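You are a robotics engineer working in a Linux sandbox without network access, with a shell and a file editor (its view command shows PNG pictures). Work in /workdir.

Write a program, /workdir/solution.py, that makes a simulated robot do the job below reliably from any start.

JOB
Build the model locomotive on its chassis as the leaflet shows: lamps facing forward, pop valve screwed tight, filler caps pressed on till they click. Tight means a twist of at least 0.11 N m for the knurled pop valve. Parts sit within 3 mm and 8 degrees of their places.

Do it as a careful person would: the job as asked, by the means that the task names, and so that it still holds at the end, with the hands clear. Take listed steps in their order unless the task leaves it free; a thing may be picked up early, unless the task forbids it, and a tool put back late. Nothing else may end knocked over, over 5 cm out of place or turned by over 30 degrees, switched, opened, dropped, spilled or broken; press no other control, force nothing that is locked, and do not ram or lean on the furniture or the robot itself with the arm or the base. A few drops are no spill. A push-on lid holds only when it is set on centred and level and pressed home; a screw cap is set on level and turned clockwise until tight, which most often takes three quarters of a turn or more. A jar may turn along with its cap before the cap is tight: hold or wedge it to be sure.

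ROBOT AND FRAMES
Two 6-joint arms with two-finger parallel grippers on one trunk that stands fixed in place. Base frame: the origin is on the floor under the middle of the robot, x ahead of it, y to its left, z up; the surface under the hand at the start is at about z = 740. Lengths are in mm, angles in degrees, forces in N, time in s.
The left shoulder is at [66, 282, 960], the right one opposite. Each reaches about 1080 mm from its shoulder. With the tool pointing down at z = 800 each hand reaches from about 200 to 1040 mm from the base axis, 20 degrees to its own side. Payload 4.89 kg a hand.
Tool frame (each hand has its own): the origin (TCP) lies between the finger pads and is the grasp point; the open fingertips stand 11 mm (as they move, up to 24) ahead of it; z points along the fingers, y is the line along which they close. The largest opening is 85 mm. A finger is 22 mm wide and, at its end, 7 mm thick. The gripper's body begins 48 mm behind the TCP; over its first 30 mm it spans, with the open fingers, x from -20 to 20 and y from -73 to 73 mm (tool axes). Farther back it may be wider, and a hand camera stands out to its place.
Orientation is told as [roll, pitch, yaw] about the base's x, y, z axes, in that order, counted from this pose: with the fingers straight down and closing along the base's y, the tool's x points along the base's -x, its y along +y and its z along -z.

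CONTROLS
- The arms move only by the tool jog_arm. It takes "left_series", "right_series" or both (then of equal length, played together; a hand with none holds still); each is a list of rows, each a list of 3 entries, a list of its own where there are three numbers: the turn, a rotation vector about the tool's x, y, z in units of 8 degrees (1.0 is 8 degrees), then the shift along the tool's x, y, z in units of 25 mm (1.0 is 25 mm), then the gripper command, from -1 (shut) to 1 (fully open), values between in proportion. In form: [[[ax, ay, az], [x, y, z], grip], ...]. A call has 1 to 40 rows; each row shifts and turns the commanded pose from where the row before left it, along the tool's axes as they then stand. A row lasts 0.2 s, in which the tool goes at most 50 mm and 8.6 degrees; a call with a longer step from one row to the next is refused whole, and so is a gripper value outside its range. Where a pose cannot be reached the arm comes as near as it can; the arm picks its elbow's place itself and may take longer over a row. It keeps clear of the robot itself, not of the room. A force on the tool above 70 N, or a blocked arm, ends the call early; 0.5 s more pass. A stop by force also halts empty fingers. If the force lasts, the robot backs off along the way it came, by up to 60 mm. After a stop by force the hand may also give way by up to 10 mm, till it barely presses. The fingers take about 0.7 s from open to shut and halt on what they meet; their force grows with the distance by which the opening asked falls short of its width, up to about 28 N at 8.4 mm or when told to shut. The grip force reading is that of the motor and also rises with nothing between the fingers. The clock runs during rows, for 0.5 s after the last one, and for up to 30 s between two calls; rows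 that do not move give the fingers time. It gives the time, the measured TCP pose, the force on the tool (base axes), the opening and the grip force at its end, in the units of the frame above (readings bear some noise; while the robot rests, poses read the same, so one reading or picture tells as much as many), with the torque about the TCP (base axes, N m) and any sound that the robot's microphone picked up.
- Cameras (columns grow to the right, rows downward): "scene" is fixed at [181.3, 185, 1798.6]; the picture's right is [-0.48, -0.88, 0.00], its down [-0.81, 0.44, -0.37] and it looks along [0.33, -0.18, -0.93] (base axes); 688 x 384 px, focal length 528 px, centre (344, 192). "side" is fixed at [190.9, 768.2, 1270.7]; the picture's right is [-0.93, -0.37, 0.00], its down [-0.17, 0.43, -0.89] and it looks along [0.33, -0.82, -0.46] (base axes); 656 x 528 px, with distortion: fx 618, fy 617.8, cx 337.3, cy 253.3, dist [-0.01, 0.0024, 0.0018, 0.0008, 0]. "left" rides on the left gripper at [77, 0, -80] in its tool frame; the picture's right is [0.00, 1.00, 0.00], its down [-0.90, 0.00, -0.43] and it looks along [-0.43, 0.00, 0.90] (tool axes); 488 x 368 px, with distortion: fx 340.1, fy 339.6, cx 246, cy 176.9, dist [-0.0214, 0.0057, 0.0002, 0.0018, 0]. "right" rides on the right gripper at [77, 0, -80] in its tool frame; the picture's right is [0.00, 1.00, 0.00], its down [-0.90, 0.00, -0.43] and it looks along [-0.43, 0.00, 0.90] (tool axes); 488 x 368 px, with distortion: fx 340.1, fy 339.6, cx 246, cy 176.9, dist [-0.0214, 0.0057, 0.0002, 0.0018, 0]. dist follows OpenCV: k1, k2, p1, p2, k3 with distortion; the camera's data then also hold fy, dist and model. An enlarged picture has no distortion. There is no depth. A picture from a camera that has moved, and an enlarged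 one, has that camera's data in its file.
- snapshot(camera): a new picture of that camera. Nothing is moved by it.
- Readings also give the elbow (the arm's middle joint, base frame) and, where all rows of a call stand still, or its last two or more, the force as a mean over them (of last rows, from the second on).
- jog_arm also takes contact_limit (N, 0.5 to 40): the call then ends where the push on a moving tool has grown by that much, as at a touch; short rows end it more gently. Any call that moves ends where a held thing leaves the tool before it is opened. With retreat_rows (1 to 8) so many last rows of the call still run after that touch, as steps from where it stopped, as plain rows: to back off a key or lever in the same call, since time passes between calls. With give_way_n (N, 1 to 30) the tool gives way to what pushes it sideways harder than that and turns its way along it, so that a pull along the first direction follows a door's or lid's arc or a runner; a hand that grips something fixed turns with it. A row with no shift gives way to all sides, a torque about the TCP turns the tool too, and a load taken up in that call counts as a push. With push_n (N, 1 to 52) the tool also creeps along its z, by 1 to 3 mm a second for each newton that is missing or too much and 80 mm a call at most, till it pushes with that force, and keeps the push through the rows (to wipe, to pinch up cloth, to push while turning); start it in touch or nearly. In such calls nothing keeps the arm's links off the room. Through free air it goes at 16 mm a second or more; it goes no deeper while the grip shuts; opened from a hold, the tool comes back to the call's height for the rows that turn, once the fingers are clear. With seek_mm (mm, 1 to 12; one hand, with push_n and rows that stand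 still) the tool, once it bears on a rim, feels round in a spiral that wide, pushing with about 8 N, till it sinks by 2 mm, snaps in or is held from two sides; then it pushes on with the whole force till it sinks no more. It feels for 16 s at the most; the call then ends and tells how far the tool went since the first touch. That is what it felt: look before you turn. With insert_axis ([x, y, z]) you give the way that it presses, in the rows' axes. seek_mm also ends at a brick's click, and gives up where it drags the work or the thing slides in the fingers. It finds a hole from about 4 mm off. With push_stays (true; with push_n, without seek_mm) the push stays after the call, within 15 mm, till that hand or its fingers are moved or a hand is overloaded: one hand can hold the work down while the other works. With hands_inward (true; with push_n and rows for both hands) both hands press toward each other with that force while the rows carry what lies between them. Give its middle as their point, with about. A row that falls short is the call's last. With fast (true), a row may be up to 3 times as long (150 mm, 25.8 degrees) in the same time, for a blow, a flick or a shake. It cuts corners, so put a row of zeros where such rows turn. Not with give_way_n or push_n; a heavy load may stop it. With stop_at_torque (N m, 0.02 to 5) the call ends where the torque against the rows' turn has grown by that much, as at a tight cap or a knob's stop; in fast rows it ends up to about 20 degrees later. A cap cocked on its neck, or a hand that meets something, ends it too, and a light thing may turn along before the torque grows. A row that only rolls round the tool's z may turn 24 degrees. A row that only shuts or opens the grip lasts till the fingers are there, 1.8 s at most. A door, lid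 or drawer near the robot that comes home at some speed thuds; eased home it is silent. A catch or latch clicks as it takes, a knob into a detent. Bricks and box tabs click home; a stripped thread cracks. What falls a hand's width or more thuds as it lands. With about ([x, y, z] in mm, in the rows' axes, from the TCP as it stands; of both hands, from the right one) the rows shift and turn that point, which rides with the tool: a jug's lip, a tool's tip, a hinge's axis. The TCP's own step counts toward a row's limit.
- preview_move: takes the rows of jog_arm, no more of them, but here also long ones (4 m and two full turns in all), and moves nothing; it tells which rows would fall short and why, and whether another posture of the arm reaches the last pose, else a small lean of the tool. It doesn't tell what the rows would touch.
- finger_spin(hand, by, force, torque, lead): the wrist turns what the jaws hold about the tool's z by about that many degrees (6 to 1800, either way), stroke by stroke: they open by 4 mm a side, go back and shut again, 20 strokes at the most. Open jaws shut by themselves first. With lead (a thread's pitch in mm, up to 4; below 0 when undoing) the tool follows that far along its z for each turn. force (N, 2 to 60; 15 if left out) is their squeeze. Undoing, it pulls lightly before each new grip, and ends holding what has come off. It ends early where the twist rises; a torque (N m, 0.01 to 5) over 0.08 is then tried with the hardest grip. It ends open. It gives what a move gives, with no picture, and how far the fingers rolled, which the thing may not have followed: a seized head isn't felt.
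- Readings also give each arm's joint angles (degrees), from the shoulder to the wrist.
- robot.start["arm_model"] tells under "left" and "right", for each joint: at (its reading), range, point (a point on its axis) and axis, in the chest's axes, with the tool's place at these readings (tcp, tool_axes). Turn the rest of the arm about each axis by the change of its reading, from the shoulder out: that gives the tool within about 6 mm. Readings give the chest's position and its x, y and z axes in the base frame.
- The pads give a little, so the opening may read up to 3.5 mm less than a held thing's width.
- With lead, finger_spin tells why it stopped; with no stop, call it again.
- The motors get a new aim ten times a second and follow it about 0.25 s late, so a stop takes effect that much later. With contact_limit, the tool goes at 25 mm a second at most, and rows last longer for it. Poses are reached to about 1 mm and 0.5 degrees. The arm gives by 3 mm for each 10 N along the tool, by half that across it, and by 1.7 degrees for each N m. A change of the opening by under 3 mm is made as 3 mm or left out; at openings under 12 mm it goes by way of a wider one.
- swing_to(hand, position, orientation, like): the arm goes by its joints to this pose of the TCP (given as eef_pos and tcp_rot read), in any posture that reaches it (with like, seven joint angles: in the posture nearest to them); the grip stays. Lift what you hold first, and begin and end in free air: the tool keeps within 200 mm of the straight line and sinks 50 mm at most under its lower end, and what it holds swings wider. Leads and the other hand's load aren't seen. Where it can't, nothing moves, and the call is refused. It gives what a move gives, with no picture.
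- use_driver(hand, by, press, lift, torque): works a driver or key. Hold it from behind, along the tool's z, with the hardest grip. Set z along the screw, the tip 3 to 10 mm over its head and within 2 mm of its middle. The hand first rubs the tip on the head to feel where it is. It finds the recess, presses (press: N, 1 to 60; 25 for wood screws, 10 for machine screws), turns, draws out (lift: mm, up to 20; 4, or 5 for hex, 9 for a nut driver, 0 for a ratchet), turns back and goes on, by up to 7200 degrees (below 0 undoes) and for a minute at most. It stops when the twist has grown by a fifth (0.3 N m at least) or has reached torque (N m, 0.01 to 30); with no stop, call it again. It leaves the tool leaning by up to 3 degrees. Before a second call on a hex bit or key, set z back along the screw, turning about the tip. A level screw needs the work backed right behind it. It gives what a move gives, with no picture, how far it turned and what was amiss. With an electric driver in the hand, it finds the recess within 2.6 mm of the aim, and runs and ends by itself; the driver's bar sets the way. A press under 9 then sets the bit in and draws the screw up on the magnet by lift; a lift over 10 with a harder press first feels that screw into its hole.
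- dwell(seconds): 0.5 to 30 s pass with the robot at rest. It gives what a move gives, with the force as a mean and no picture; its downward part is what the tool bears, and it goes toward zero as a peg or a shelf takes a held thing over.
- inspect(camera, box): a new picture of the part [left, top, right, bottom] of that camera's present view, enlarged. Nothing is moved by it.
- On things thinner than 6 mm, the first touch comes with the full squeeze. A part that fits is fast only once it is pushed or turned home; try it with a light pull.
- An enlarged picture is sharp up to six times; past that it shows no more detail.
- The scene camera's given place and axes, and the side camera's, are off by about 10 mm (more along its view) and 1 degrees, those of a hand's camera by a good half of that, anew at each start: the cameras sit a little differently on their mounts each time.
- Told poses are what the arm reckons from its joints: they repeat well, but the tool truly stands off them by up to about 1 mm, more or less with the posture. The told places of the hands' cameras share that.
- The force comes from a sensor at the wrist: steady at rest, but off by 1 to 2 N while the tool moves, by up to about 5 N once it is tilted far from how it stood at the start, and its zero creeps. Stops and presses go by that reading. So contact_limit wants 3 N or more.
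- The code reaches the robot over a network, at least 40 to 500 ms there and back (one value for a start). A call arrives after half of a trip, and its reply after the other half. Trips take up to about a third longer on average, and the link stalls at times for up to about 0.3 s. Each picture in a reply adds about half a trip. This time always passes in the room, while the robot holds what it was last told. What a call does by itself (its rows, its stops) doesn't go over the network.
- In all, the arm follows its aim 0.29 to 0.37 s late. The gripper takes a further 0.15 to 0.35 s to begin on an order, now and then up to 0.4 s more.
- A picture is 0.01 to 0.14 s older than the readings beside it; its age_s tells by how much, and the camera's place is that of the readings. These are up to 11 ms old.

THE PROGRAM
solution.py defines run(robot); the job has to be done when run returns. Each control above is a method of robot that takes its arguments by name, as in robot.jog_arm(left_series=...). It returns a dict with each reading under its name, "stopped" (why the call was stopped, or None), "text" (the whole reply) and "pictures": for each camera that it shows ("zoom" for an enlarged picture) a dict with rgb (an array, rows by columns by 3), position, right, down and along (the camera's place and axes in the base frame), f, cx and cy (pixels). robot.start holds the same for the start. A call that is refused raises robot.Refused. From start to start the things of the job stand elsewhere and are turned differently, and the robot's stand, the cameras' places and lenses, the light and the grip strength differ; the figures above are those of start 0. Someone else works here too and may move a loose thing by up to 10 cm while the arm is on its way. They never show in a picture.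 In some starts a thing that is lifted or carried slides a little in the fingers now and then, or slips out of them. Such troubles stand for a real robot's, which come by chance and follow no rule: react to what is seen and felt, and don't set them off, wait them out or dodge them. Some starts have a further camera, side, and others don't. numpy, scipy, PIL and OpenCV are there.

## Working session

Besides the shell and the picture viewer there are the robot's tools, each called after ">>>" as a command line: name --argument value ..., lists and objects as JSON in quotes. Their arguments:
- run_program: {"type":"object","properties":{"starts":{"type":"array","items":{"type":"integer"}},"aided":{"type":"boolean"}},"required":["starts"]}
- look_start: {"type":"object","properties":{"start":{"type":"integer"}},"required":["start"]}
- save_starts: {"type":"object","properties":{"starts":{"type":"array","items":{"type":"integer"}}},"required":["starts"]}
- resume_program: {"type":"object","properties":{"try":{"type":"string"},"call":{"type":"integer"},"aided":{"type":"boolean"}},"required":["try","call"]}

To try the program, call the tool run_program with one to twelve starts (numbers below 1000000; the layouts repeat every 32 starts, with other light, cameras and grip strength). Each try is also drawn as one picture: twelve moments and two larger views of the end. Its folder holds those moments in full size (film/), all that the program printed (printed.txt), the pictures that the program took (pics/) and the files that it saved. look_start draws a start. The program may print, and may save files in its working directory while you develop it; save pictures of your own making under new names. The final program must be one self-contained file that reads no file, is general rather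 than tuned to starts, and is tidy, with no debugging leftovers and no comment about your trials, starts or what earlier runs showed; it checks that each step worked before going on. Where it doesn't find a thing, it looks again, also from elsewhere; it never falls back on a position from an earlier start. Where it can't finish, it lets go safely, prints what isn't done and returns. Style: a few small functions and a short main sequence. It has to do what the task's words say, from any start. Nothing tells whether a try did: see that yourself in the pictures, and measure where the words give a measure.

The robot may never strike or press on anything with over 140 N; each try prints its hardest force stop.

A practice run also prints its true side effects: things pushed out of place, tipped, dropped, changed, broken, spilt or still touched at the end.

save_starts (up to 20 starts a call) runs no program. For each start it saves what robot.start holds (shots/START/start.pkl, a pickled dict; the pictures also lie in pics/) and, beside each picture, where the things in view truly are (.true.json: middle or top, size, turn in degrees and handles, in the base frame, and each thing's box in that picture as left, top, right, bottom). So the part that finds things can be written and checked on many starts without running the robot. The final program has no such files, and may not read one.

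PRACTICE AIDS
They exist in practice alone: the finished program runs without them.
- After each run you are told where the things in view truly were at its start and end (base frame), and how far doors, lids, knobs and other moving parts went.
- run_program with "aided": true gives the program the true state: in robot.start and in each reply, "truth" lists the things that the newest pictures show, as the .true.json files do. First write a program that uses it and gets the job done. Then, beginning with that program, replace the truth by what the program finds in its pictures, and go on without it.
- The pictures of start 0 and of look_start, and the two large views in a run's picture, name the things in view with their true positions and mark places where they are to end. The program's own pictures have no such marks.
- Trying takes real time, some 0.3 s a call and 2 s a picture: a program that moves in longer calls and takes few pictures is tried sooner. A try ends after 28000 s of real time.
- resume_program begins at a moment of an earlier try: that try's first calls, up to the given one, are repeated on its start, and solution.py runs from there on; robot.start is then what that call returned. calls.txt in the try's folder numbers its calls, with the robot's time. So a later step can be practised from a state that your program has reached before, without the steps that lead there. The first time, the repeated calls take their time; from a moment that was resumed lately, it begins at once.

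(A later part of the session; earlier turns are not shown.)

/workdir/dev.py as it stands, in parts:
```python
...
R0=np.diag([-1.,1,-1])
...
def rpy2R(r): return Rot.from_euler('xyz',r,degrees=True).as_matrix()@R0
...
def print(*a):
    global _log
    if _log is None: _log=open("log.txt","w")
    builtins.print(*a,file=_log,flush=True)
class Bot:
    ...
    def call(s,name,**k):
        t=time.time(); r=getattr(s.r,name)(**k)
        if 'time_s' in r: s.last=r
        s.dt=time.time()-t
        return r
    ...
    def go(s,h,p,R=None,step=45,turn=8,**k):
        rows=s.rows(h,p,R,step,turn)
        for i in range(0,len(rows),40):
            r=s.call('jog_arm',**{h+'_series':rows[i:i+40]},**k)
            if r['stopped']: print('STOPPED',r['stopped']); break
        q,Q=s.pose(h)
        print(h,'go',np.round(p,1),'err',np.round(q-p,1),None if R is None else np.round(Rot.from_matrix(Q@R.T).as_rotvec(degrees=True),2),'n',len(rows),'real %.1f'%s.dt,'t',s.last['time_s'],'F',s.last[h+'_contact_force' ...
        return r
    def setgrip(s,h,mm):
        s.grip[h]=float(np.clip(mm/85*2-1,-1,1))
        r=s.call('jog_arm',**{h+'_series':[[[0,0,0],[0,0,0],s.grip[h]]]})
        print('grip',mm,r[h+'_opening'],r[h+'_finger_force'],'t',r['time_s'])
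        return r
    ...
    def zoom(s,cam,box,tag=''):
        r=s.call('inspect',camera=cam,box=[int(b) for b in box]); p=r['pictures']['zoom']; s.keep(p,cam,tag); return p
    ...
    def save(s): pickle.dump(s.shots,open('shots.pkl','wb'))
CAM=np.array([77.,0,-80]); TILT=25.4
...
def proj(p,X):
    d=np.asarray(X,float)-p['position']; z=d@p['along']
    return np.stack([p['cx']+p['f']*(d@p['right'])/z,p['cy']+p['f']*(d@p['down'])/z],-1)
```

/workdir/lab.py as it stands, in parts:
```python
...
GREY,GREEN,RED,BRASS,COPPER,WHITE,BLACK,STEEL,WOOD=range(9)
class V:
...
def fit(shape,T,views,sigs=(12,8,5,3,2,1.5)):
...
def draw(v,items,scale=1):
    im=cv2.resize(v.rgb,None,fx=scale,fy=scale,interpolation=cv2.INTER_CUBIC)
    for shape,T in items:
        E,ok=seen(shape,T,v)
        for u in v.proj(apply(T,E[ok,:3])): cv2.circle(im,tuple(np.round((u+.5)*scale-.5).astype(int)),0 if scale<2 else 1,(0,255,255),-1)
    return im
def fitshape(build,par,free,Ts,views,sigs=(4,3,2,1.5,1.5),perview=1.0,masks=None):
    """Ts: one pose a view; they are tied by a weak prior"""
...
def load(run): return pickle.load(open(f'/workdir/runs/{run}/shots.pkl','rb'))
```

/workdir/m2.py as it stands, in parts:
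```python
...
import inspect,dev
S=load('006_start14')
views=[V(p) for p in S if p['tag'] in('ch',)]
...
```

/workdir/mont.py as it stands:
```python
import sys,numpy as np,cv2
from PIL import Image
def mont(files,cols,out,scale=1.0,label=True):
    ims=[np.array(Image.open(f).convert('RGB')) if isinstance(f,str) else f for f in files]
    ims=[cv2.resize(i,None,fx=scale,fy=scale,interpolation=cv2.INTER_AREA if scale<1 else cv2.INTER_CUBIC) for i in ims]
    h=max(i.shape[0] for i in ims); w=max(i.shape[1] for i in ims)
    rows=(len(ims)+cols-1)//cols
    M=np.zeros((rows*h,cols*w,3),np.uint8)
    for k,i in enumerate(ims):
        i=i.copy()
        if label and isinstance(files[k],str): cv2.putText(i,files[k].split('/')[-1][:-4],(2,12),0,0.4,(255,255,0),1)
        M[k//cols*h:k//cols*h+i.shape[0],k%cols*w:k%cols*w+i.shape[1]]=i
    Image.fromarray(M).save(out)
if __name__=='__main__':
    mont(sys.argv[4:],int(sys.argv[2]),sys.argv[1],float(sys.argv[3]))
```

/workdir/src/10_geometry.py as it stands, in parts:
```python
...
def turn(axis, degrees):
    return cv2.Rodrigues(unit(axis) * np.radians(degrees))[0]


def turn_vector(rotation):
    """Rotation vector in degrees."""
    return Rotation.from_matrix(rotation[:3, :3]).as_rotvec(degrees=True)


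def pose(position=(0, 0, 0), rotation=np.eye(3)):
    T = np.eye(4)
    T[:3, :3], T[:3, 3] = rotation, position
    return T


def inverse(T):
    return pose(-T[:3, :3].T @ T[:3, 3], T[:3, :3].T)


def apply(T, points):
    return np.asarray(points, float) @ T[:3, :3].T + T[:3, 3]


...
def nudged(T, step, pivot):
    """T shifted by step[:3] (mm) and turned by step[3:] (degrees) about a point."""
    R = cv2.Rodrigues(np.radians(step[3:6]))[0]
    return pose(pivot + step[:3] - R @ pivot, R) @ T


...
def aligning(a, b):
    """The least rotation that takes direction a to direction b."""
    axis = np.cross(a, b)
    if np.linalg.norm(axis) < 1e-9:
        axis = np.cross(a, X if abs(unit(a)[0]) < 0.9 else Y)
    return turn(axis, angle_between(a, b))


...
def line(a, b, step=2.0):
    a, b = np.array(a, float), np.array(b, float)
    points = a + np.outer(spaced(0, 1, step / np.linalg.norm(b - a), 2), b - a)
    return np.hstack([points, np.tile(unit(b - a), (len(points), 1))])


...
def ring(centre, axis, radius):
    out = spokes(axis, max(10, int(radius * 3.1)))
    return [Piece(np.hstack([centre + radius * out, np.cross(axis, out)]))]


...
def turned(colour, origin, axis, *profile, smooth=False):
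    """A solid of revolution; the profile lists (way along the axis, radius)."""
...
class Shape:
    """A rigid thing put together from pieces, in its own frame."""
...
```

View /workdir/v/a.png

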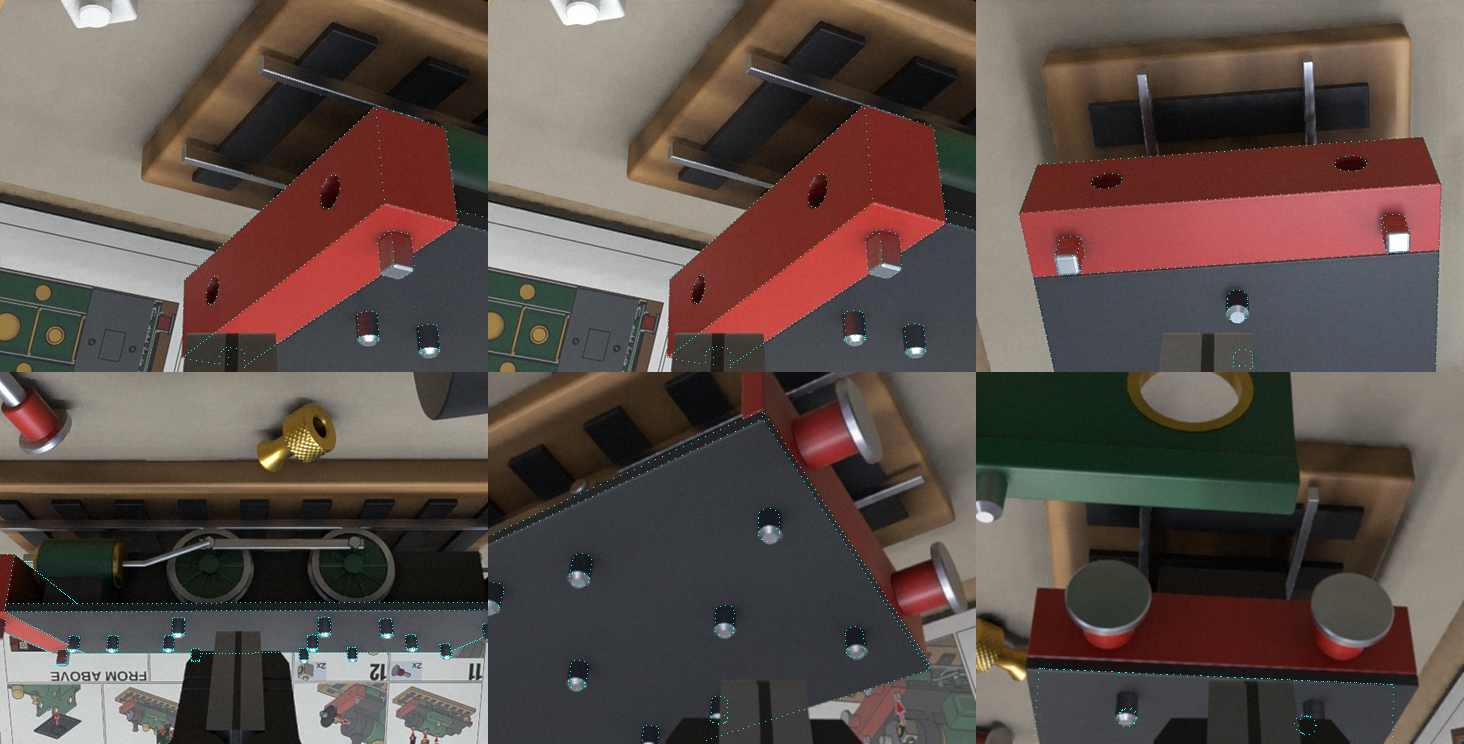

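```bash
cd /workdir; export OMP_NUM_THREADS=1 OPENBLAS_NUM_THREADS=1; cat > m3.py <<'EOF'
from lab import *
import inspect,sys
FIX={'right':nudged(np.eye(4),np.array([2.24,-0.99,-3.0,0.5,-0.056,-0.1]),np.zeros(3)),'left':nudged(np.eye(4),np.array([-3.77,-0.05,1.8,-0.05,0,-0.24]),np.zeros(3))}
O=np.zeros(3)
def A(*a): return np.array(a,float)
def tank(l=48,w=12,h=30,r=4,t=36,c=1,ll=43,l0=5,l1=25):
    return box(GREEN,(-l,l),(-w,w),(0,h))+turned(BRASS,O,Z,(h,r),(t-c,r),(t,r-c))
def cap(r=8,a=10,t=13,rt=5,g=6): return turned(BRASS,O,Z,(0,r),(g,r),(a,r),(t,rt))
def boiler(l=55,r=24,zc=34,bl=45,bw=13,bh=12,b0=49,b1=53,bm=2,dx=22,dr=14,dz=60,sr=7,st=72,vx=-25,vr=9,vz=60,tr=4,tt=70):
    return turned(GREEN,A(0,0,zc),X,(-l,r),(-b1,r),(-b0,r),(-bm,r),(bm,r),(b0,r),(b1,r),(l,r))+box(BLACK,(-bl,bl),(-bw,bw),(0,bh))+turned(GREEN,A(dx,0,0),Z,(50,dr),(dz,dr))+turned(COPPER,A(dx,0,0),Z,(dz,sr),(st-1,sr),(st,sr-1))+turned(BRASS,A(vx,0,0),Z,(50,vr),(vz,vr),(vz,tr),(tt-1,tr),(tt,tr-1))
def smoke(l=20,r=27,zc=34,bl=18,bw=17,bh=10,dr=11,dz=62,sr=5,st=74,hr=10):
    return turned(BLACK,A(0,0,zc),X,(-l,r),(0,r),(l,r))+box(BLACK,(-bl,bl),(-bw,bw),(0,bh))+turned(BLACK,O,Z,(52,dr),(dz,dr))+turned(COPPER,O,Z,(dz,sr),(st-1,sr),(st,sr-1))+ring(A(l,0,zc),X,hr)
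def chim(r0=12,a=2,b=7,r1=9,c=38,r2=9.5,d=42,r3=12,t=46,r4=10,hr=6):
    return turned(BLACK,O,Z,(0,r0),(a,r0),(b,r1),(c,r2))+turned(COPPER,O,Z,(c,r2),(d,r3),(t,r4))+ring(A(0,0,t),Z,hr)
def dome(r=14,a=14,c=17,rz=14):
    return turned(BRASS,O,Z,(0,r),(a,r))+turned(BRASS,O,Z,(a,r),*[(c+rz*np.sin(t),r*np.cos(t)) for t in np.radians([0,15,30,45,60,75,88])],smooth=True)
def gas(r=11,g=10,a=36,b=39,r2=9,nr=3.5,t=45): return turned(RED,O,Z,(0,r),(g,r),(a,r),(b,r2))+turned(BRASS,O,Z,(b,nr),(t,nr))
def valve(r=9,a=11,r1=5.5,b=16,r2=4,c=21,r3=4.2,t=28,r4=6.7,hr=4): return turned(BRASS,O,Z,(0,r),(a,r),(a,r1),(b,r2),(c,r3),(t,r4))+ring(O,Z,hr)
def buffer(sl=16,sr=4,br=7,bl=15,hr=11,t=18): return turned(STEEL,O,Z,(-sl,sr-1),(1-sl,sr),(0,sr))+turned(RED,O,Z,(0,br),(bl,br))+turned(STEEL,O,Z,(bl,hr),(t,hr))
def lamp(w=8,h=20,tr=4,t=24,lr=6,lz=11,lt=10): return box(WHITE,(-w,w),(-w,w),(0,h))+turned(WHITE,O,Z,(h,tr),(t,tr))+turned(BRASS,A(0,0,lz),X,(w,lr),(lt,lr))
def door(r=24,a=4,b=8,r2=12,kr=6,t=19): return turned(BRASS,O,Z,(-20,9),(0,9))+turned(BLACK,O,Z,(0,r),(a,r),(b,r2))+turned(STEEL,O,Z,(b,kr),(t,kr))
def roof(l=34,w=53,h=5,vl=10,vw=13,t=16,hx=20,hr=3.5,ry=48):
    return box(GREY,(-l,l),(-w,w),(0,h))+box(GREY,(-vl,vl),(-vw,vw),(h,t))+ring(A(hx,0,h),Z,hr)+ring(A(-hx,0,h),Z,hr)
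def front(fl=8,fw=49,fh=8,p0=-2.5,p1=2.5,pw=49,r0=-4,r1=4,rw=49,rb=83,rt=90,px=0,t=97,wy=29,wz=68,wr=11,wi=8):
    P=box(GREEN,(-fl,fl),(-fw,fw),(0,fh))+box(GREEN,(p0,p1),(-pw,pw),(fh,rb))+box(GREEN,(r0,r1),(-rw,rw),(rb,rt))+turned(STEEL,A(px,0,0),Z,(rt,2.5),(t-1,2.5),(t,1.5))
    for s in(-1,1):
        for x in(p0,p1): P+=ring(A(x,s*wy,wz),X,wr)+ring(A(x,s*wy,wz),X,wi)
    return P
def bunker(fl=11,fw=49,fh=36,p0=5,p1=10,pw=49,r0=3,r1=11,rw=49,rb=83,rt=90,px=7,t=97,wy=29,wz=68,wr=11,wi=8): return front(**locals())
def pars(f): return {k:v.default for k,v in inspect.signature(f).parameters.items()}
if __name__=='__main__':
  S=load('005_start14')
  def up(x,y,z,yaw): return pose([x,y,z],turn(Z,yaw))
  def ax(x,y,z,yaw,el): return pose([x,y,z],turn(Z,yaw)@turn(Y,90-el))
  jobs={'tank':(tank,up(327,127,749,-90),['t']),'cap':(cap,up(395,131,749,0),['t']),'boiler':(boiler,up(561,256,749,35),['st']),'smoke':(smoke,up(302,24,749,-78),['st']),'chim':(chim,up(300,-309,749,0),['t']),'dome':(dome,up(550,-440,740,0),['c']),'gas':(gas,up(312,-153,749,0),['t']),
  'valve':(valve,ax(388,-24,758,125,-3),[]),'buf2':(buffer,ax(373,-114,756,19,14),[]),'lamp1':(lamp,up(453,-212,749,40),['t']),'door':(door,ax(430,-258,777,-90,0),[]),'roof':(roof,pose([383,-362,755],turn(Z,-16)@turn(X,0)@turn(Y,-8)),['t']),'front':(front,up(433,192,749,-90),['t']),'bunker':(bunker,up(433,277,749,-90),['t'])}
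  ims=[]
  for n in sys.argv[1:]:
    f,T,fixed=jobs[n]; vs=[V(p,FIX[p['cam']]) for p in S if p['tag']==n]; par=pars(f); sh=Shape(f())
    if n=='valve':
        import tri
        a=tri.tri([(dict(vs[k].p,position=vs[k].T[:3,3],right=vs[k].T[:3,0],down=vs[k].T[:3,1],along=vs[k].T[:3,2]),u,v) for k,u,v in((0,334,938-744),(1,809-488,991-744),(2,1300-976,928-744))])
        b=tri.tri([(dict(vs[k].p,position=vs[k].T[:3,3],right=vs[k].T[:3,0],down=vs[k].T[:3,1],along=vs[k].T[:3,2]),u,v) for k,u,v in((0,226,1057-744),(1,642-488,986-744))]); print(a,b)
        T=pose(a,aligning(Z,b-a))
    T1=fit(sh,T,vs,(14,10,7,5,3)); print(n,end=': ')
    par,Ts=fitshape(f,par,[k for k in par if k not in fixed],[T1]*3,vs,(8,6,5,4,3,2,2,1.5),perview=2)
    print('   dT',(Ts[0]-T)[:3,3].round(1),turn_vector(Ts[0]@inverse(T)).round(1))
    sh=Shape(f(**par)); ims+=[draw(v,[(sh,T)]) for v,T in zip(vs,Ts)]
  mont(ims,3,'v/a.png')
EOF
python3 m3.py boiler smoke front bunker
```

```text
boiler: l=54.78 r=23.82 zc=34.03 bl=47.79 bw=12.36 bh=11.22 b0=48.48 b1=54.76 bm=3.34 dx=21.96 dr=13.67 dz=58.55 sr=6.86 vx=-26.98 vr=8.75 vz=58.90 tr=4.04 tt=67.78 rms 0.4
   dT [-0.8  0.1 -0.4] [-0.2 -0.  -0.3]
smoke: l=19.73 r=26.95 zc=33.87 bl=17.86 bw=14.65 bh=8.45 dr=11.66 dz=61.45 sr=5.33 hr=10.03 rms 0.4
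   dT [-0.9  1.8  0.6] [ 0.  -0.   0.3]
front: fl=7.77 fw=48.98 fh=9.14 p0=-1.33 p1=1.19 pw=49.13 r0=-3.98 r1=3.63 rw=49.19 rb=84.06 rt=89.73 px=-0.06 wy=30.57 wz=65.97 wr=11.11 wi=9.33 rms 0.37
   dT [-1.1  0.  -0.4] [-0.   0.  -0.4]
bunker: fl=10.48 fw=48.95 fh=35.10 p0=5.89 p1=8.69 pw=49.26 r0=3.00 r1=10.58 rw=49.12 rb=79.95 rt=89.88 px=7.61 wy=30.13 wz=66.38 wr=10.24 wi=10.06 rms 0.4
   dT [-1.3  0.3 -0.5] [ 0.1  0.2 -0.1]
```

View /workdir/v/a.png

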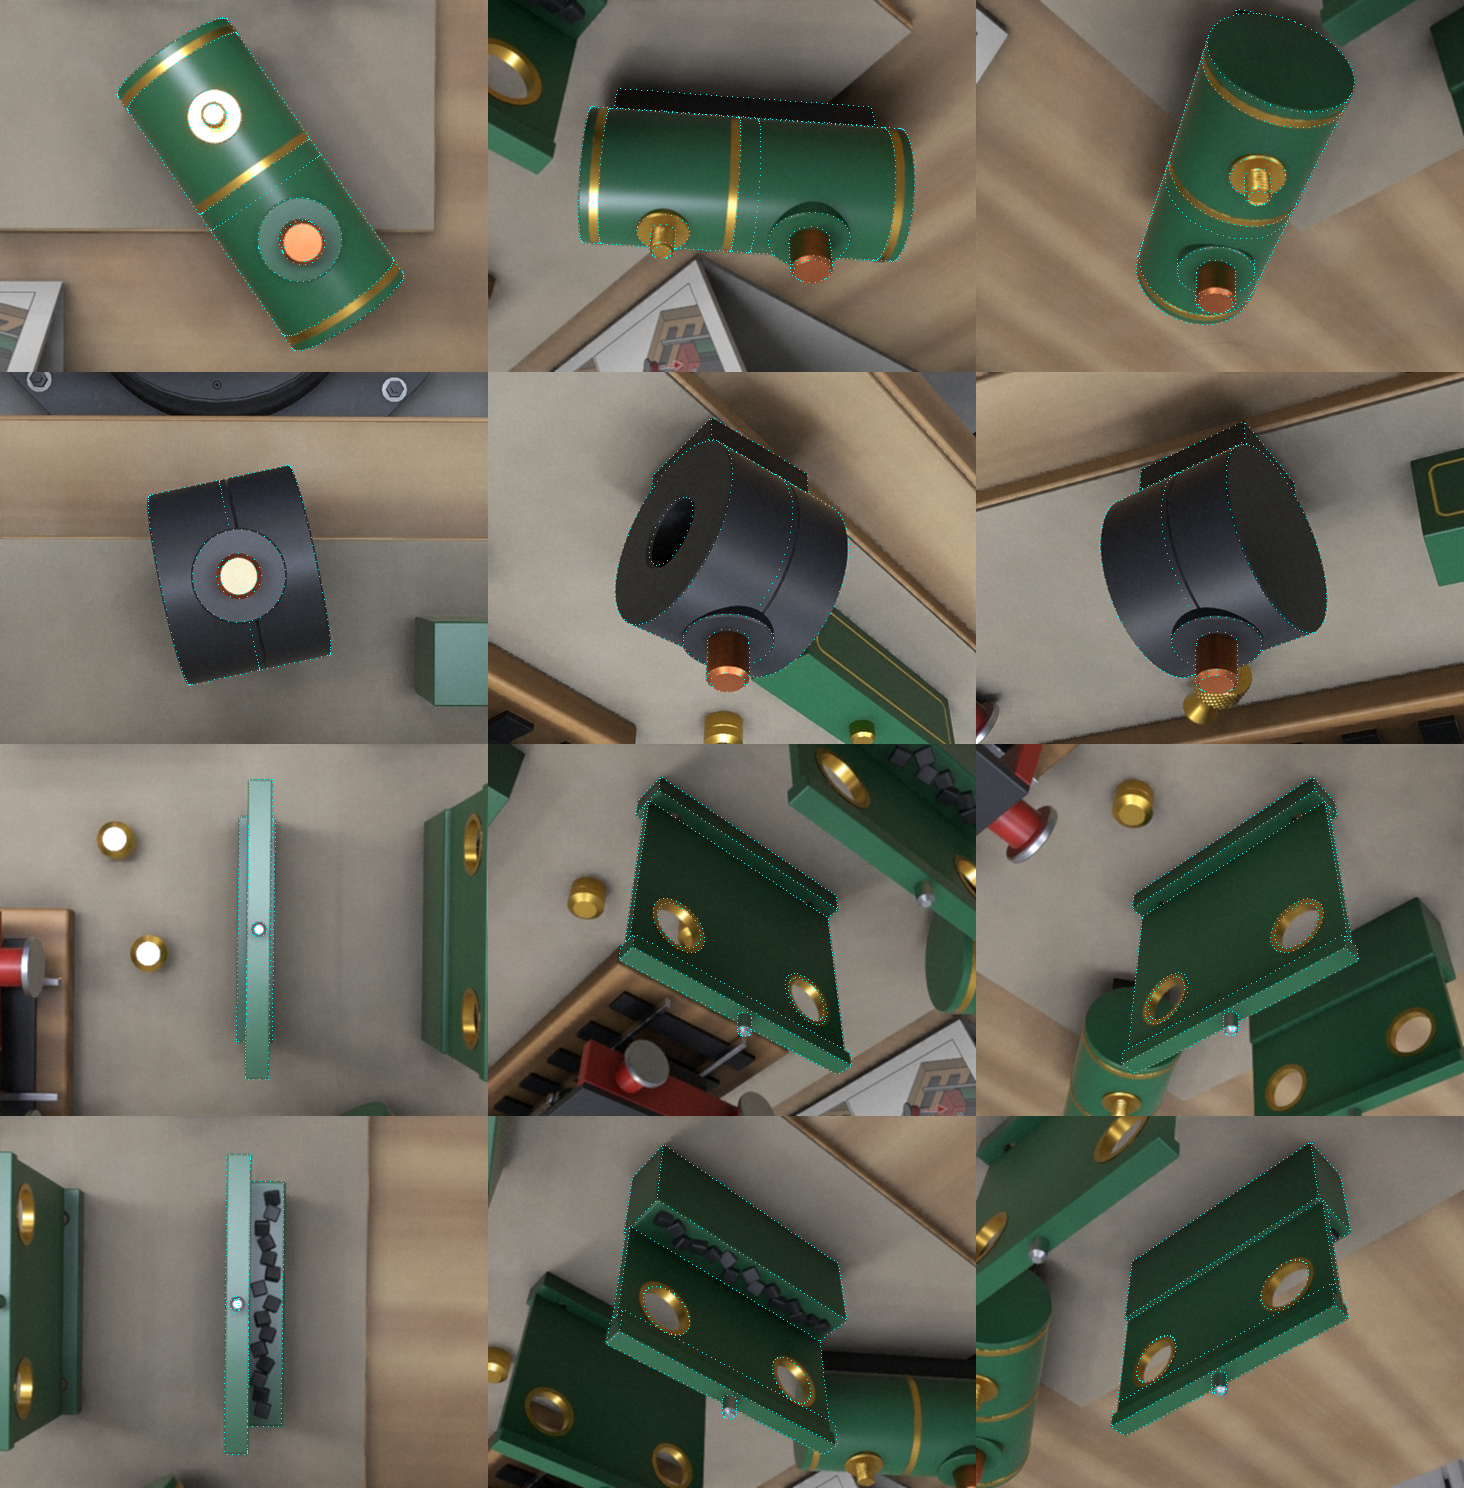

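```bash
cd /workdir; export OMP_NUM_THREADS=1 OPENBLAS_NUM_THREADS=1; python3 m3.py tank cap chim dome gas lamp1; python3 m3.py door valve buf2 roof
```

```text
tank: l=47.69 w=11.71 h=29.60 r=4.44 c=0.88 ll=43.00? l0=5.00? l1=25.00? rms 0.32
   dT [-0.6  0.4 -0.5] [ 0.1 -0.3 -0.2]
cap: r=7.93 a=10.64 rt=5.07 g=6.06 rms 0.33
   dT [-1.   0.2  1.5] [-0.2 -0.7  3.2]
chim: r0=12.09 a=0.03 b=4.52 r1=9.12 c=36.14 r2=8.42 d=41.04 r3=11.52 r4=9.49 hr=5.83 rms 0.39
   dT [-0.6  2.3  1.4] [ 0.4 -0.2 -8.4]
dome: r=13.91 a=13.90 rz=14.38 rms 0.38
   dT [-0.5  2.2  1.9] [ -0.3  -0.1 -10.5]
gas: r=10.94 g=9.17 a=35.87 b=38.95 r2=9.03 nr=3.44 rms 0.33
   dT [-0.9  2.1  0.9] [ 0.2  0.  17.9]
lamp1: w=7.91 h=19.84 tr=3.73 lr=5.91 lz=11.18 lt=10.05 rms 0.38
   dT [-1.1  2.7  0.8] [ 1.   0.7 -0.2]
door: r=23.91 a=4.08 b=8.46 r2=12.26 kr=6.51 t=18.61 rms 0.26
   dT [-1.   1.6  1. ] [  1.4 -18.6  -0.1]
[386.19601718  -1.9375811  759.91674647] [407.25730197 -20.29191293 758.8019487 ]
valve: r=9.86 a=10.56 r1=6.09 b=14.57 r2=4.20 c=22.15 r3=4.58 t=27.70 r4=7.06 hr=4.15 rms 0.45
   dT [ 0.5 -0.2 -0.2] [-1.8 -1.5 -1.2]
buf2: sl=17.13 sr=3.93 br=6.80 bl=14.08 hr=10.92 t=16.55 rms 0.46
   dT [-0.   2.2  1.8] [29.1 10.6  7.8]
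roof: l=33.78 w=51.89 h=3.30 vl=10.46 vw=13.96 hx=22.02 hr=3.68 ry=48.00? rms 0.46
   dT [0.1 2.3 1.1] [0.9 0.7 0.4]
```

View /workdir/v/a.png

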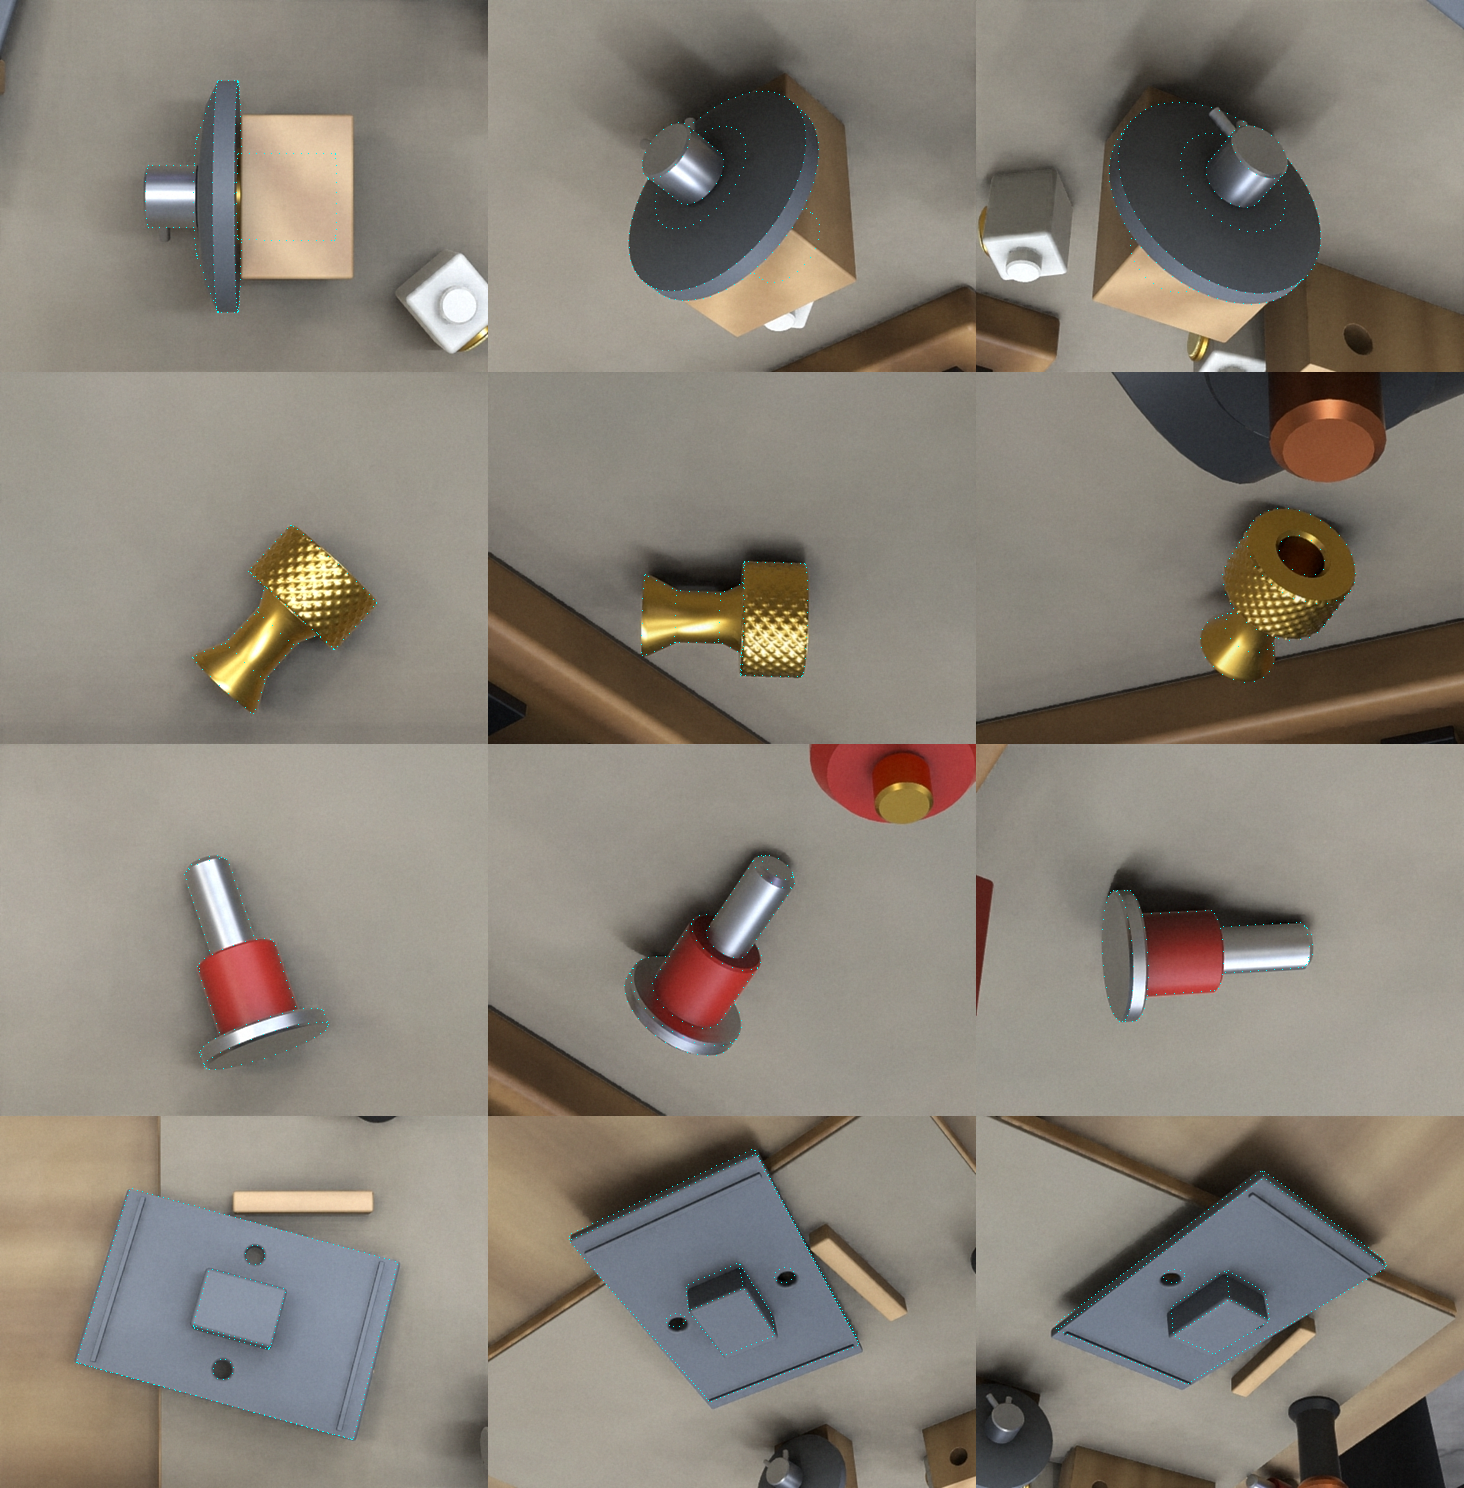

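```bash
cd /workdir; cat > solution.py <<'EOF'
import sys; sys.path.insert(0,'/workdir')
from dev import *
def run(robot):
    b=Bot(robot); h='right'
    def st(tag,r): print(tag,r['time_s'],r[h+'_eef_pos'],r[h+'_tcp_rot'],r[h+'_contact_force'],r[h+'_opening'],r['stopped'])
    def cam():
        p=b.call('snapshot',camera=h)['pictures'][h]; print('    cam-mount',np.round(p['position']-rpy2R(b.last[h+'_tcp_rot'])@CAM,1))
    b.go(h,[540,-290,830],R0); cam()
    Z3=[0,0,0]
    for i in range(2): st('zero',b.call('jog_arm',right_series=[[Z3,Z3,1]]))
    cam()
    st('dwell',b.call('dwell',seconds=1)); cam()
    for d in (0.2,0.2,0.2,-0.2,-0.2,-0.2,0.5,0.5,-1,2,-2,10,-10): st(f'y{d}',b.call('jog_arm',right_series=[[Z3,[0,d/25,0],1]]))
    for d in (0.3,0.3,-0.6): st(f'rz{d}',b.call('jog_arm',right_series=[[[0,0,d/8],Z3,1]]))
    st('turn+shift',b.call('jog_arm',right_series=[[[0,0,1],[1.6,0,0],1]]))
    b.go(h,[540,-290,830],R0)
    for g in (70,55,40,30,24,18,12,8,0,20,40,85):
        b.setgrip(h,g); b.zoom(h,[60,150,432,368] if g>30 else [146,200,346,368],'fing')
    for g in (0,40,85):
        b.setgrip(h,g); b.go(h,[500,-300,785],R0)
        r=b.call('jog_arm',right_series=[[Z3,[0,0,2/25],b.grip[h]]]*20,contact_limit=4); st('touch',r)
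        if g==0: print(r['text'])
        st('zero',b.call('jog_arm',right_series=[[Z3,Z3,b.grip[h]]]*3))
        for d in (-.5,-.5,1,1,1): st(f'z{d}',b.call('jog_arm',right_series=[[Z3,[0,0,d/25],b.grip[h]]]))
        b.go(h,[500,-300,800],R0)
    r=b.call('preview_move',right_series=[[Z3,[-30,0,0],1]]); print(r)
    r=b.call('preview_move',right_series=[[Z3,[-1,0,0],1]]); print(r)
    r=b.call('jog_arm',right_series=[[Z3,[0,0,-1.8],1]]*3+[[Z3,[1.8,0,0],1]]*10); print(r['text'],r['stopped'])
    b.save()
EOF
```

```text
(no output)
```

>>> run_program --starts '[14]'

```text
start 14: the program ran to its end; ended at 83 s after 82 calls; force stops 0; side effects: none; picture: runs/007_start14/film.png
truly, at the start (base frame, mm): side tank middle [313.0, 276.0, 767.0], turned -67.0 degrees; side tank middle [327.0, 127.0, 767.0], turned -90.0 degrees; green boiler middle [561.0, 256.0, 785.0], turned 35.0 degrees; black smokebox middle [302.0, 24.0, 786.0], turned -78.0 degrees; smokebox door middle [430.0, -258.0, 777.0], turned -90.0 degrees; copper capped chimney middle [300.0, -309.0, 772.0], turned -79.0 degrees; brass dome middle [550.0, -440.0, 755.0], turned 20.0 degrees; red gas tank middle [312.0, -153.0, 771.0], turned -17.0 degrees; cab front middle [433.0, 192.0, 797.0], turned -90.0 degrees; coal bunker middle [433.0, 277.0, 797.0], turned -90.0 degrees; cab roof middle [383.0, -362.0, 763.0], turned -16.0 degrees; front buffer middle [276.0, -235.0, 752.0], turned 160.0 degrees; white head lamp middle [454.0, -211.0, 761.0], turned 40.0 degrees; front buffer middle [374.0, -114.0, 757.0], turned 19.0 degrees; white head lamp middle [388.0, -193.0, 761.0], turned 9.0 degrees; tank filler cap middle [395.0, 131.0, 755.0], turned 46.0 degrees
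truly, at the end (base frame, mm): side tank middle [313.0, 276.0, 767.0], turned -67.0 degrees; side tank middle [327.0, 127.0, 767.0], turned -90.0 degrees; green boiler middle [561.0, 256.0, 785.0], turned 35.0 degrees; black smokebox middle [302.0, 24.0, 786.0], turned -78.0 degrees; smokebox door middle [430.0, -258.0, 777.0], turned -90.0 degrees; copper capped chimney middle [300.0, -309.0, 772.0], turned -79.0 degrees; brass dome middle [550.0, -440.0, 755.0], turned 20.0 degrees; red gas tank middle [312.0, -153.0, 771.0], turned -17.0 degrees; cab front middle [433.0, 192.0, 797.0], turned -90.0 degrees; coal bunker middle [433.0, 277.0, 797.0], turned -90.0 degrees; cab roof middle [383.0, -362.0, 763.0], turned -16.0 degrees; front buffer middle [276.0, -235.0, 752.0], turned 160.0 degrees; white head lamp middle [454.0, -211.0, 761.0], turned 40.0 degrees; front buffer middle [374.0, -114.0, 757.0], turned 19.0 degrees; white head lamp middle [388.0, -193.0, 761.0], turned 9.0 degrees; tank filler cap middle [395.0, 131.0, 755.0], turned 46.0 degrees
```

```bash
cd /workdir; cut -c1-420 runs/007_start14/log.txt | grep -v "^left\|^chest\|joint\|elbow:"
```

```text
right go [ 540 -290  830] err [ 0.2 -0.1  0.4] [0.1 0.  0. ] n 6 real 0.5 t 2.0 F [0.3, 0.4, 0.7] J [-0.5, 16.5, 0.0, 122.3, 138.8, 89.9, -0.6]
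    cam-mount [ 540.2 -288.5  830.9]
zero 3.1 [540.5, -289.7, 829.6] [0.0, 0.1, 0.0] [0.3, -0.1, 0.5] 85.2 None
zero 4.0 [540.5, -289.7, 829.6] [0.0, 0.1, 0.0] [0.2, 0.2, 0.7] 85.2 None
    cam-mount [ 540.4 -288.3  830.6]
dwell 5.8 [540.5, -289.7, 829.6] [0.0, 0.1, 0.0] [0.3, 0.4, 0.5] 85.2 None
    cam-mount [ 540.4 -288.3  830.6]
y0.2 6.9 [540.5, -289.7, 829.6] [0.0, 0.1, 0.0] [0.2, 0.2, 0.7] 85.2 None
y0.2 7.9 [540.5, -289.7, 829.6] [0.0, 0.1, 0.0] [0.2, 0.0, 0.7] 85.2 None
y0.2 8.8 [540.5, -289.7, 829.6] [0.0, 0.1, 0.0] [0.1, 0.0, 0.4] 85.2 None
y-0.2 9.8 [540.5, -289.7, 829.6] [0.0, 0.1, 0.0] [0.4, 0.3, 0.6] 85.2 None
y-0.2 10.7 [540.5, -289.7, 829.6] [0.0, 0.1, 0.0] [0.2, 0.1, 0.5] 85.2 None
y-0.2 11.7 [540.5, -289.7, 829.6] [0.0, 0.1, 0.0] [0.1, 0.0, 0.5] 85.2 None
y0.5 12.7 [540.5, -289.7, 829.6] [0.0, 0.1, 0.0] [0.2, 0.3, 0.5] 85.2 None
y0.5 13.6 [540.5, -289.0, 829.8] [0.0, 0.1, 0.0] [0.2, 0.7, 1.0] 85.2 None
y-1 14.6 [540.6, -289.9, 829.7] [0.0, 0.1, 0.0] [0.2, 0.8, 0.4] 85.2 None
y2 15.5 [540.2, -287.6, 829.7] [0.0, 0.1, 0.0] [-0.2, 0.7, 0.0] 85.2 None
y-2 16.5 [540.7, -289.8, 829.8] [0.0, 0.1, 0.0] [0.5, 0.8, 0.2] 85.2 None
y10 17.5 [540.3, -280.1, 829.9] [-0.1, 0.1, 0.0] [0.2, -0.1, -0.3] 85.2 None
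y-10 18.4 [540.4, -289.5, 829.8] [0.0, 0.0, 0.0] [-0.1, 0.4, 0.3] 85.2 None
rz0.3 19.4 [540.3, -289.3, 829.8] [0.0, 0.1, 0.0] [-0.2, 0.7, 0.4] 85.2 None
rz0.3 20.4 [540.3, -289.3, 829.8] [0.0, 0.1, -0.5] [-0.3, 0.3, 0.4] 85.2 None
rz-0.6 21.5 [540.3, -289.3, 829.8] [0.0, 0.1, 0.1] [-0.2, 0.5, 0.4] 85.2 None
turn+shift 22.5 [500.5, -289.9, 829.2] [0.0, -0.1, -7.9] [-0.2, 0.1, 0.1] 85.2 None
right go [ 540 -290  830] err [-0.1  0.5  0.6] [0.  0.1 0. ] n 1 real 0.3 t 23.4 F [0.6, 0.1, 0.7] J [-0.4, 16.5, 0.0, 122.3, 138.6, 90.0, -0.4]
grip 70 70.0 0.0 t 24.8
grip 55 55.2 0.1 t 26.3
grip 40 40.0 0.1 t 27.8
grip 30 30.0 0.0 t 29.3
grip 24 24.0 0.0 t 30.8
grip 18 18.0 0.1 t 32.1
grip 12 12.0 0.1 t 33.9
grip 8 8.4 0.0 t 35.2
grip 0 0.0 19.6 t 36.7
grip 20 19.9 0.0 t 38.4
grip 40 40.0 0.0 t 40.0
grip 85 85.2 0.0 t 41.9
grip 0 0.0 20.4 t 44.3
right go [ 500 -300  785] err [-0.1  0.2  0.6] [0. 0. 0.] n 2 real 0.3 t 45.4 F [-0.1, 0.3, 0.2] J [-1.8, 18.3, 0.0, 130.7, 149.0, 90.0, -1.9]
touch 47.8 [499.8, -300.7, 772.6] [0.0, 0.0, 0.0] [0.2, 0.3, 0.9] 0.0 stopped in row 9 (right hand): the force on the tool changed by as much as was asked; the commanded pose now lies on the row's line, as far along as the tool got
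time_s: 47.8
right_eef_pos: [499.8, -300.7, 772.6]
right_tcp_rot: [0.0, 0.0, 0.0]
right_contact_force: [0.2, 0.3, 0.9]
right_wrist_torque: [-0.03, 0.01, 0.01]
right_opening: 0.0
right_finger_force: 16.5
stopped in row 9 (right hand): the force on the tool changed by as much as was asked; the commanded pose now lies on the row's line, as far along as the tool got
zero 49.1 [499.8, -300.7, 772.6] [0.0, 0.0, 0.0] [-0.1, 0.1, 0.5] 0.0 None
z-0.5 50.1 [499.8, -300.7, 772.6] [0.0, 0.0, 0.0] [-0.3, 0.4, 0.7] 0.0 None
z-0.5 51.1 [499.9, -300.3, 773.7] [0.0, 0.0, 0.0] [-0.2, 0.3, 0.6] 0.0 None
z1 52.0 [499.9, -300.5, 773.0] [0.0, 0.0, 0.0] [-0.1, 0.2, 0.5] 0.0 None
z1 53.0 [499.9, -300.5, 772.9] [0.0, 0.0, 0.0] [-0.3, 0.4, 3.1] 0.0 None
z1 53.9 [499.9, -300.5, 772.9] [0.0, 0.0, 0.0] [-1.0, 0.1, 5.9] 0.0 None
right go [ 500 -300  800] err [-0.3  0.4 -2.3] [0. 0. 0.] n 1 real 0.5 t 54.9 F [0.3, 0.7, 0.8] J [-1.8, 16.5, 0.0, 130.3, 146.8, 90.0, -1.8]
grip 40 40.0 0.0 t 56.5
right go [ 500 -300  785] err [-0.2 -0.6  0.5] [0. 0. 0.] n 1 real 0.2 t 57.4 F [-0.1, 0.7, 0.0] J [-1.9, 18.3, 0.0, 130.6, 148.9, 90.0, -1.9]
touch 59.9 [500.7, -300.2, 771.4] [0.0, 0.0, 0.0] [0.6, 0.2, 0.8] 40.0 stopped in row 9 (right hand): the force on the tool changed by as much as was asked; the commanded pose now lies on the row's line, as far along as the tool got
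zero 61.2 [500.7, -300.2, 771.4] [0.0, 0.0, 0.1] [0.3, 0.3, 0.6] 40.0 None
z-0.5 62.2 [500.7, -300.2, 771.4] [0.0, 0.0, 0.1] [0.3, 0.5, 0.9] 40.0 None
z-0.5 63.2 [500.6, -300.2, 772.4] [0.0, 0.0, 0.0] [0.0, 0.4, 1.0] 40.0 None
z1 64.1 [500.7, -300.4, 771.4] [0.0, 0.0, 0.0] [0.0, 0.0, 0.7] 40.0 None
z1 65.1 [500.7, -300.4, 771.3] [0.0, 0.0, 0.0] [-0.1, 0.0, 3.1] 40.0 None
z1 66.1 [500.7, -300.4, 771.3] [0.0, 0.0, 0.0] [-0.9, 0.1, 6.4] 40.0 None
right go [ 500 -300  800] err [-0.8 -0.4 -2.1] [ 0.  -0.1  0.1] n 1 real 0.5 t 67.0 F [0.2, -0.2, -0.3] J [-1.9, 16.4, 0.0, 130.4, 146.9, 90.0, -1.9]
grip 85 85.2 0.1 t 68.8
right go [ 500 -300  785] err [ 0.1  0.1 -0.2] [0. 0. 0.] n 1 real 0.2 t 69.7 F [-0.1, 0.1, 0.1] J [-1.8, 18.4, 0.0, 130.6, 149.1, 90.0, -1.9]
touch 73.4 [500.7, -299.5, 759.7] [0.0, 0.0, 0.0] [0.4, 0.4, 1.1] 85.2 stopped in row 15 (right hand): the force on the tool changed by as much as was asked; the commanded pose now lies on the row's line, as far along as the tool got
zero 74.7 [500.7, -299.5, 759.8] [0.0, 0.0, 0.0] [0.1, 0.5, 1.0] 85.2 None
z-0.5 75.7 [500.7, -299.5, 759.8] [0.0, 0.0, 0.0] [0.4, 0.4, 0.7] 85.2 None
z-0.5 76.6 [500.7, -299.6, 761.0] [0.0, 0.0, 0.0] [-0.3, 0.4, 0.6] 85.2 None
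z1 77.6 [500.6, -299.3, 759.9] [0.0, -0.1, 0.0] [-0.2, 0.2, 0.5] 85.2 None
z1 78.5 [500.6, -299.3, 759.8] [0.0, 0.0, 0.0] [-0.5, 0.5, 3.2] 85.2 None
z1 79.5 [500.6, -299.3, 759.8] [0.0, 0.0, 0.0] [-1.3, -0.1, 6.1] 85.2 None
right go [ 500 -300  800] err [-0.8 -0.6 -2. ] [ 0.  -0.1  0. ] n 1 real 0.6 t 80.5 F [-0.4, 0.5, 0.0] J [-1.9, 16.4, 0.0, 130.4, 146.9, 90.0, -2.0]
{'stopped': None, 'text': 'every row is in reach', 'every row is in reach': '', 'pictures': {}}
time_s: 83.4
right_eef_pos: [223.2, -299.8, 932.7]
right_tcp_rot: [0.0, -0.1, 0.0]
right_contact_force: [-0.1, 0.3, 0.6]
right_wrist_torque: [-0.04, 0.0, 0.0]
right_opening: 85.2
right_finger_force: 0.1
right hand out of reach, approached as far as the arm can: row 10 (row 10: the arm would meet the robot's body; short by 38.0 mm and 0.0 degrees)
```

```bash
cd /workdir; export OMP_NUM_THREADS=1 OPENBLAS_NUM_THREADS=1; cat > m4.py <<'EOF'
from m3 import *
import dev
S=load('005_start14')+load('006_start14')
for h in('right','left'):
    P=[p for p in S if p['cam']==h]
    t=np.array([p['read'][h+'_eef_pos'] for p in P]); R=np.array([dev.rpy2R(p['read'][h+'_tcp_rot']) for p in P]); c=np.array([p['position'] for p in P])
    Rc=np.array([V(p).told[:3,:3] for p in P]); M=Rotation.from_matrix(R.transpose(0,2,1)@Rc); Mm=M.mean(); print(h,Mm.as_matrix().round(4)[:,2],(M*Mm.inv()).as_rotvec(degrees=True).std(0).round(3))
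    R=Rc@Mm.as_matrix().T
    A=np.concatenate([R,np.tile(np.eye(3),(len(P),1,1))],2).reshape(-1,6); x=np.linalg.lstsq(A,(c-t).ravel(),rcond=None)[0]
    print(x.round(2),((c-t).ravel()-A@x).reshape(-1,3).std(0).round(2))
    d=c-t-R@x[:3]; A=np.c_[t-t.mean(0),np.ones(len(t))]; print(np.linalg.lstsq(A,d,rcond=None)[0].round(4))
# gripper portraits with a mm grid in the tool frame
P=[p for p in load('006_start14') if p['tag']=='grip']
ims=[]
for k,ax in((1,0),(2,0),(4,1),(5,1)):
    p=P[k]; v=V(p,FIX['left']); T=pose(p['read']['right_eef_pos'],dev.rpy2R(p['read']['right_tcp_rot']))
    u,w=np.meshgrid(np.arange(-120,120,1/3),np.arange(-200,30,1/3)); Q=np.zeros(u.shape+(3,)); Q[...,ax]=u; Q[...,2]=w
    m=v.proj(apply(T,Q)).astype(np.float32); im=cv2.remap(p['rgb'],m[...,0],m[...,1],cv2.INTER_CUBIC); im=(255*(im/255)**.6).astype(np.uint8)
    for g in range(-120,120,20): cv2.line(im,((g+120)*3,0),((g+120)*3,999),(0,255,255)); cv2.putText(im,str(g),((g+120)*3,12),0,.45,(255,0,0))
    for g in range(-200,30,20): cv2.line(im,(0,(g+200)*3),(999,(g+200)*3),(0,255,255)); cv2.putText(im,str(g),(0,(g+200)*3),0,.45,(255,0,0))
    ims.append(im)
mont(ims[1:],2,'v/a.png')
im=np.array(Image.open('v/a.png')); f=load('007_start14')
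im[690:690+372,720:720+488]=(255*(f[4]['rgb']/255)**.6); Image.fromarray(im).save('v/a.png')
EOF
python3 m4.py
```

```text
right [-4.298e-01  3.000e-04  9.029e-01] [0.047 0.053 0.037]
[ 7.687e+01 -2.000e-02 -8.009e+01 -4.700e-01  1.800e+00  7.000e-01] [0.17 0.19 0.17]
[[ 1.0000e-04 -4.0000e-04 -2.0000e-04]
 [-1.0000e-04 -0.0000e+00  0.0000e+00]
 [-1.4000e-03  7.0000e-04  1.1000e-03]
 [-4.6740e-01  1.7951e+00  6.9730e-01]]
left [-4.298e-01 -2.000e-04  9.029e-01] [0.066 0.044 0.055]
[ 7.687e+01  7.000e-02 -8.006e+01 -1.290e+00  7.000e-02  2.600e-01] [0.16 0.2  0.24]
[[ 6.0000e-04  9.0000e-04 -1.5000e-03]
 [-2.0000e-04  2.0000e-04 -9.0000e-04]
 [ 5.0000e-04 -0.0000e+00  1.4000e-03]
 [-1.2904e+00  7.2400e-02  2.5770e-01]]
```

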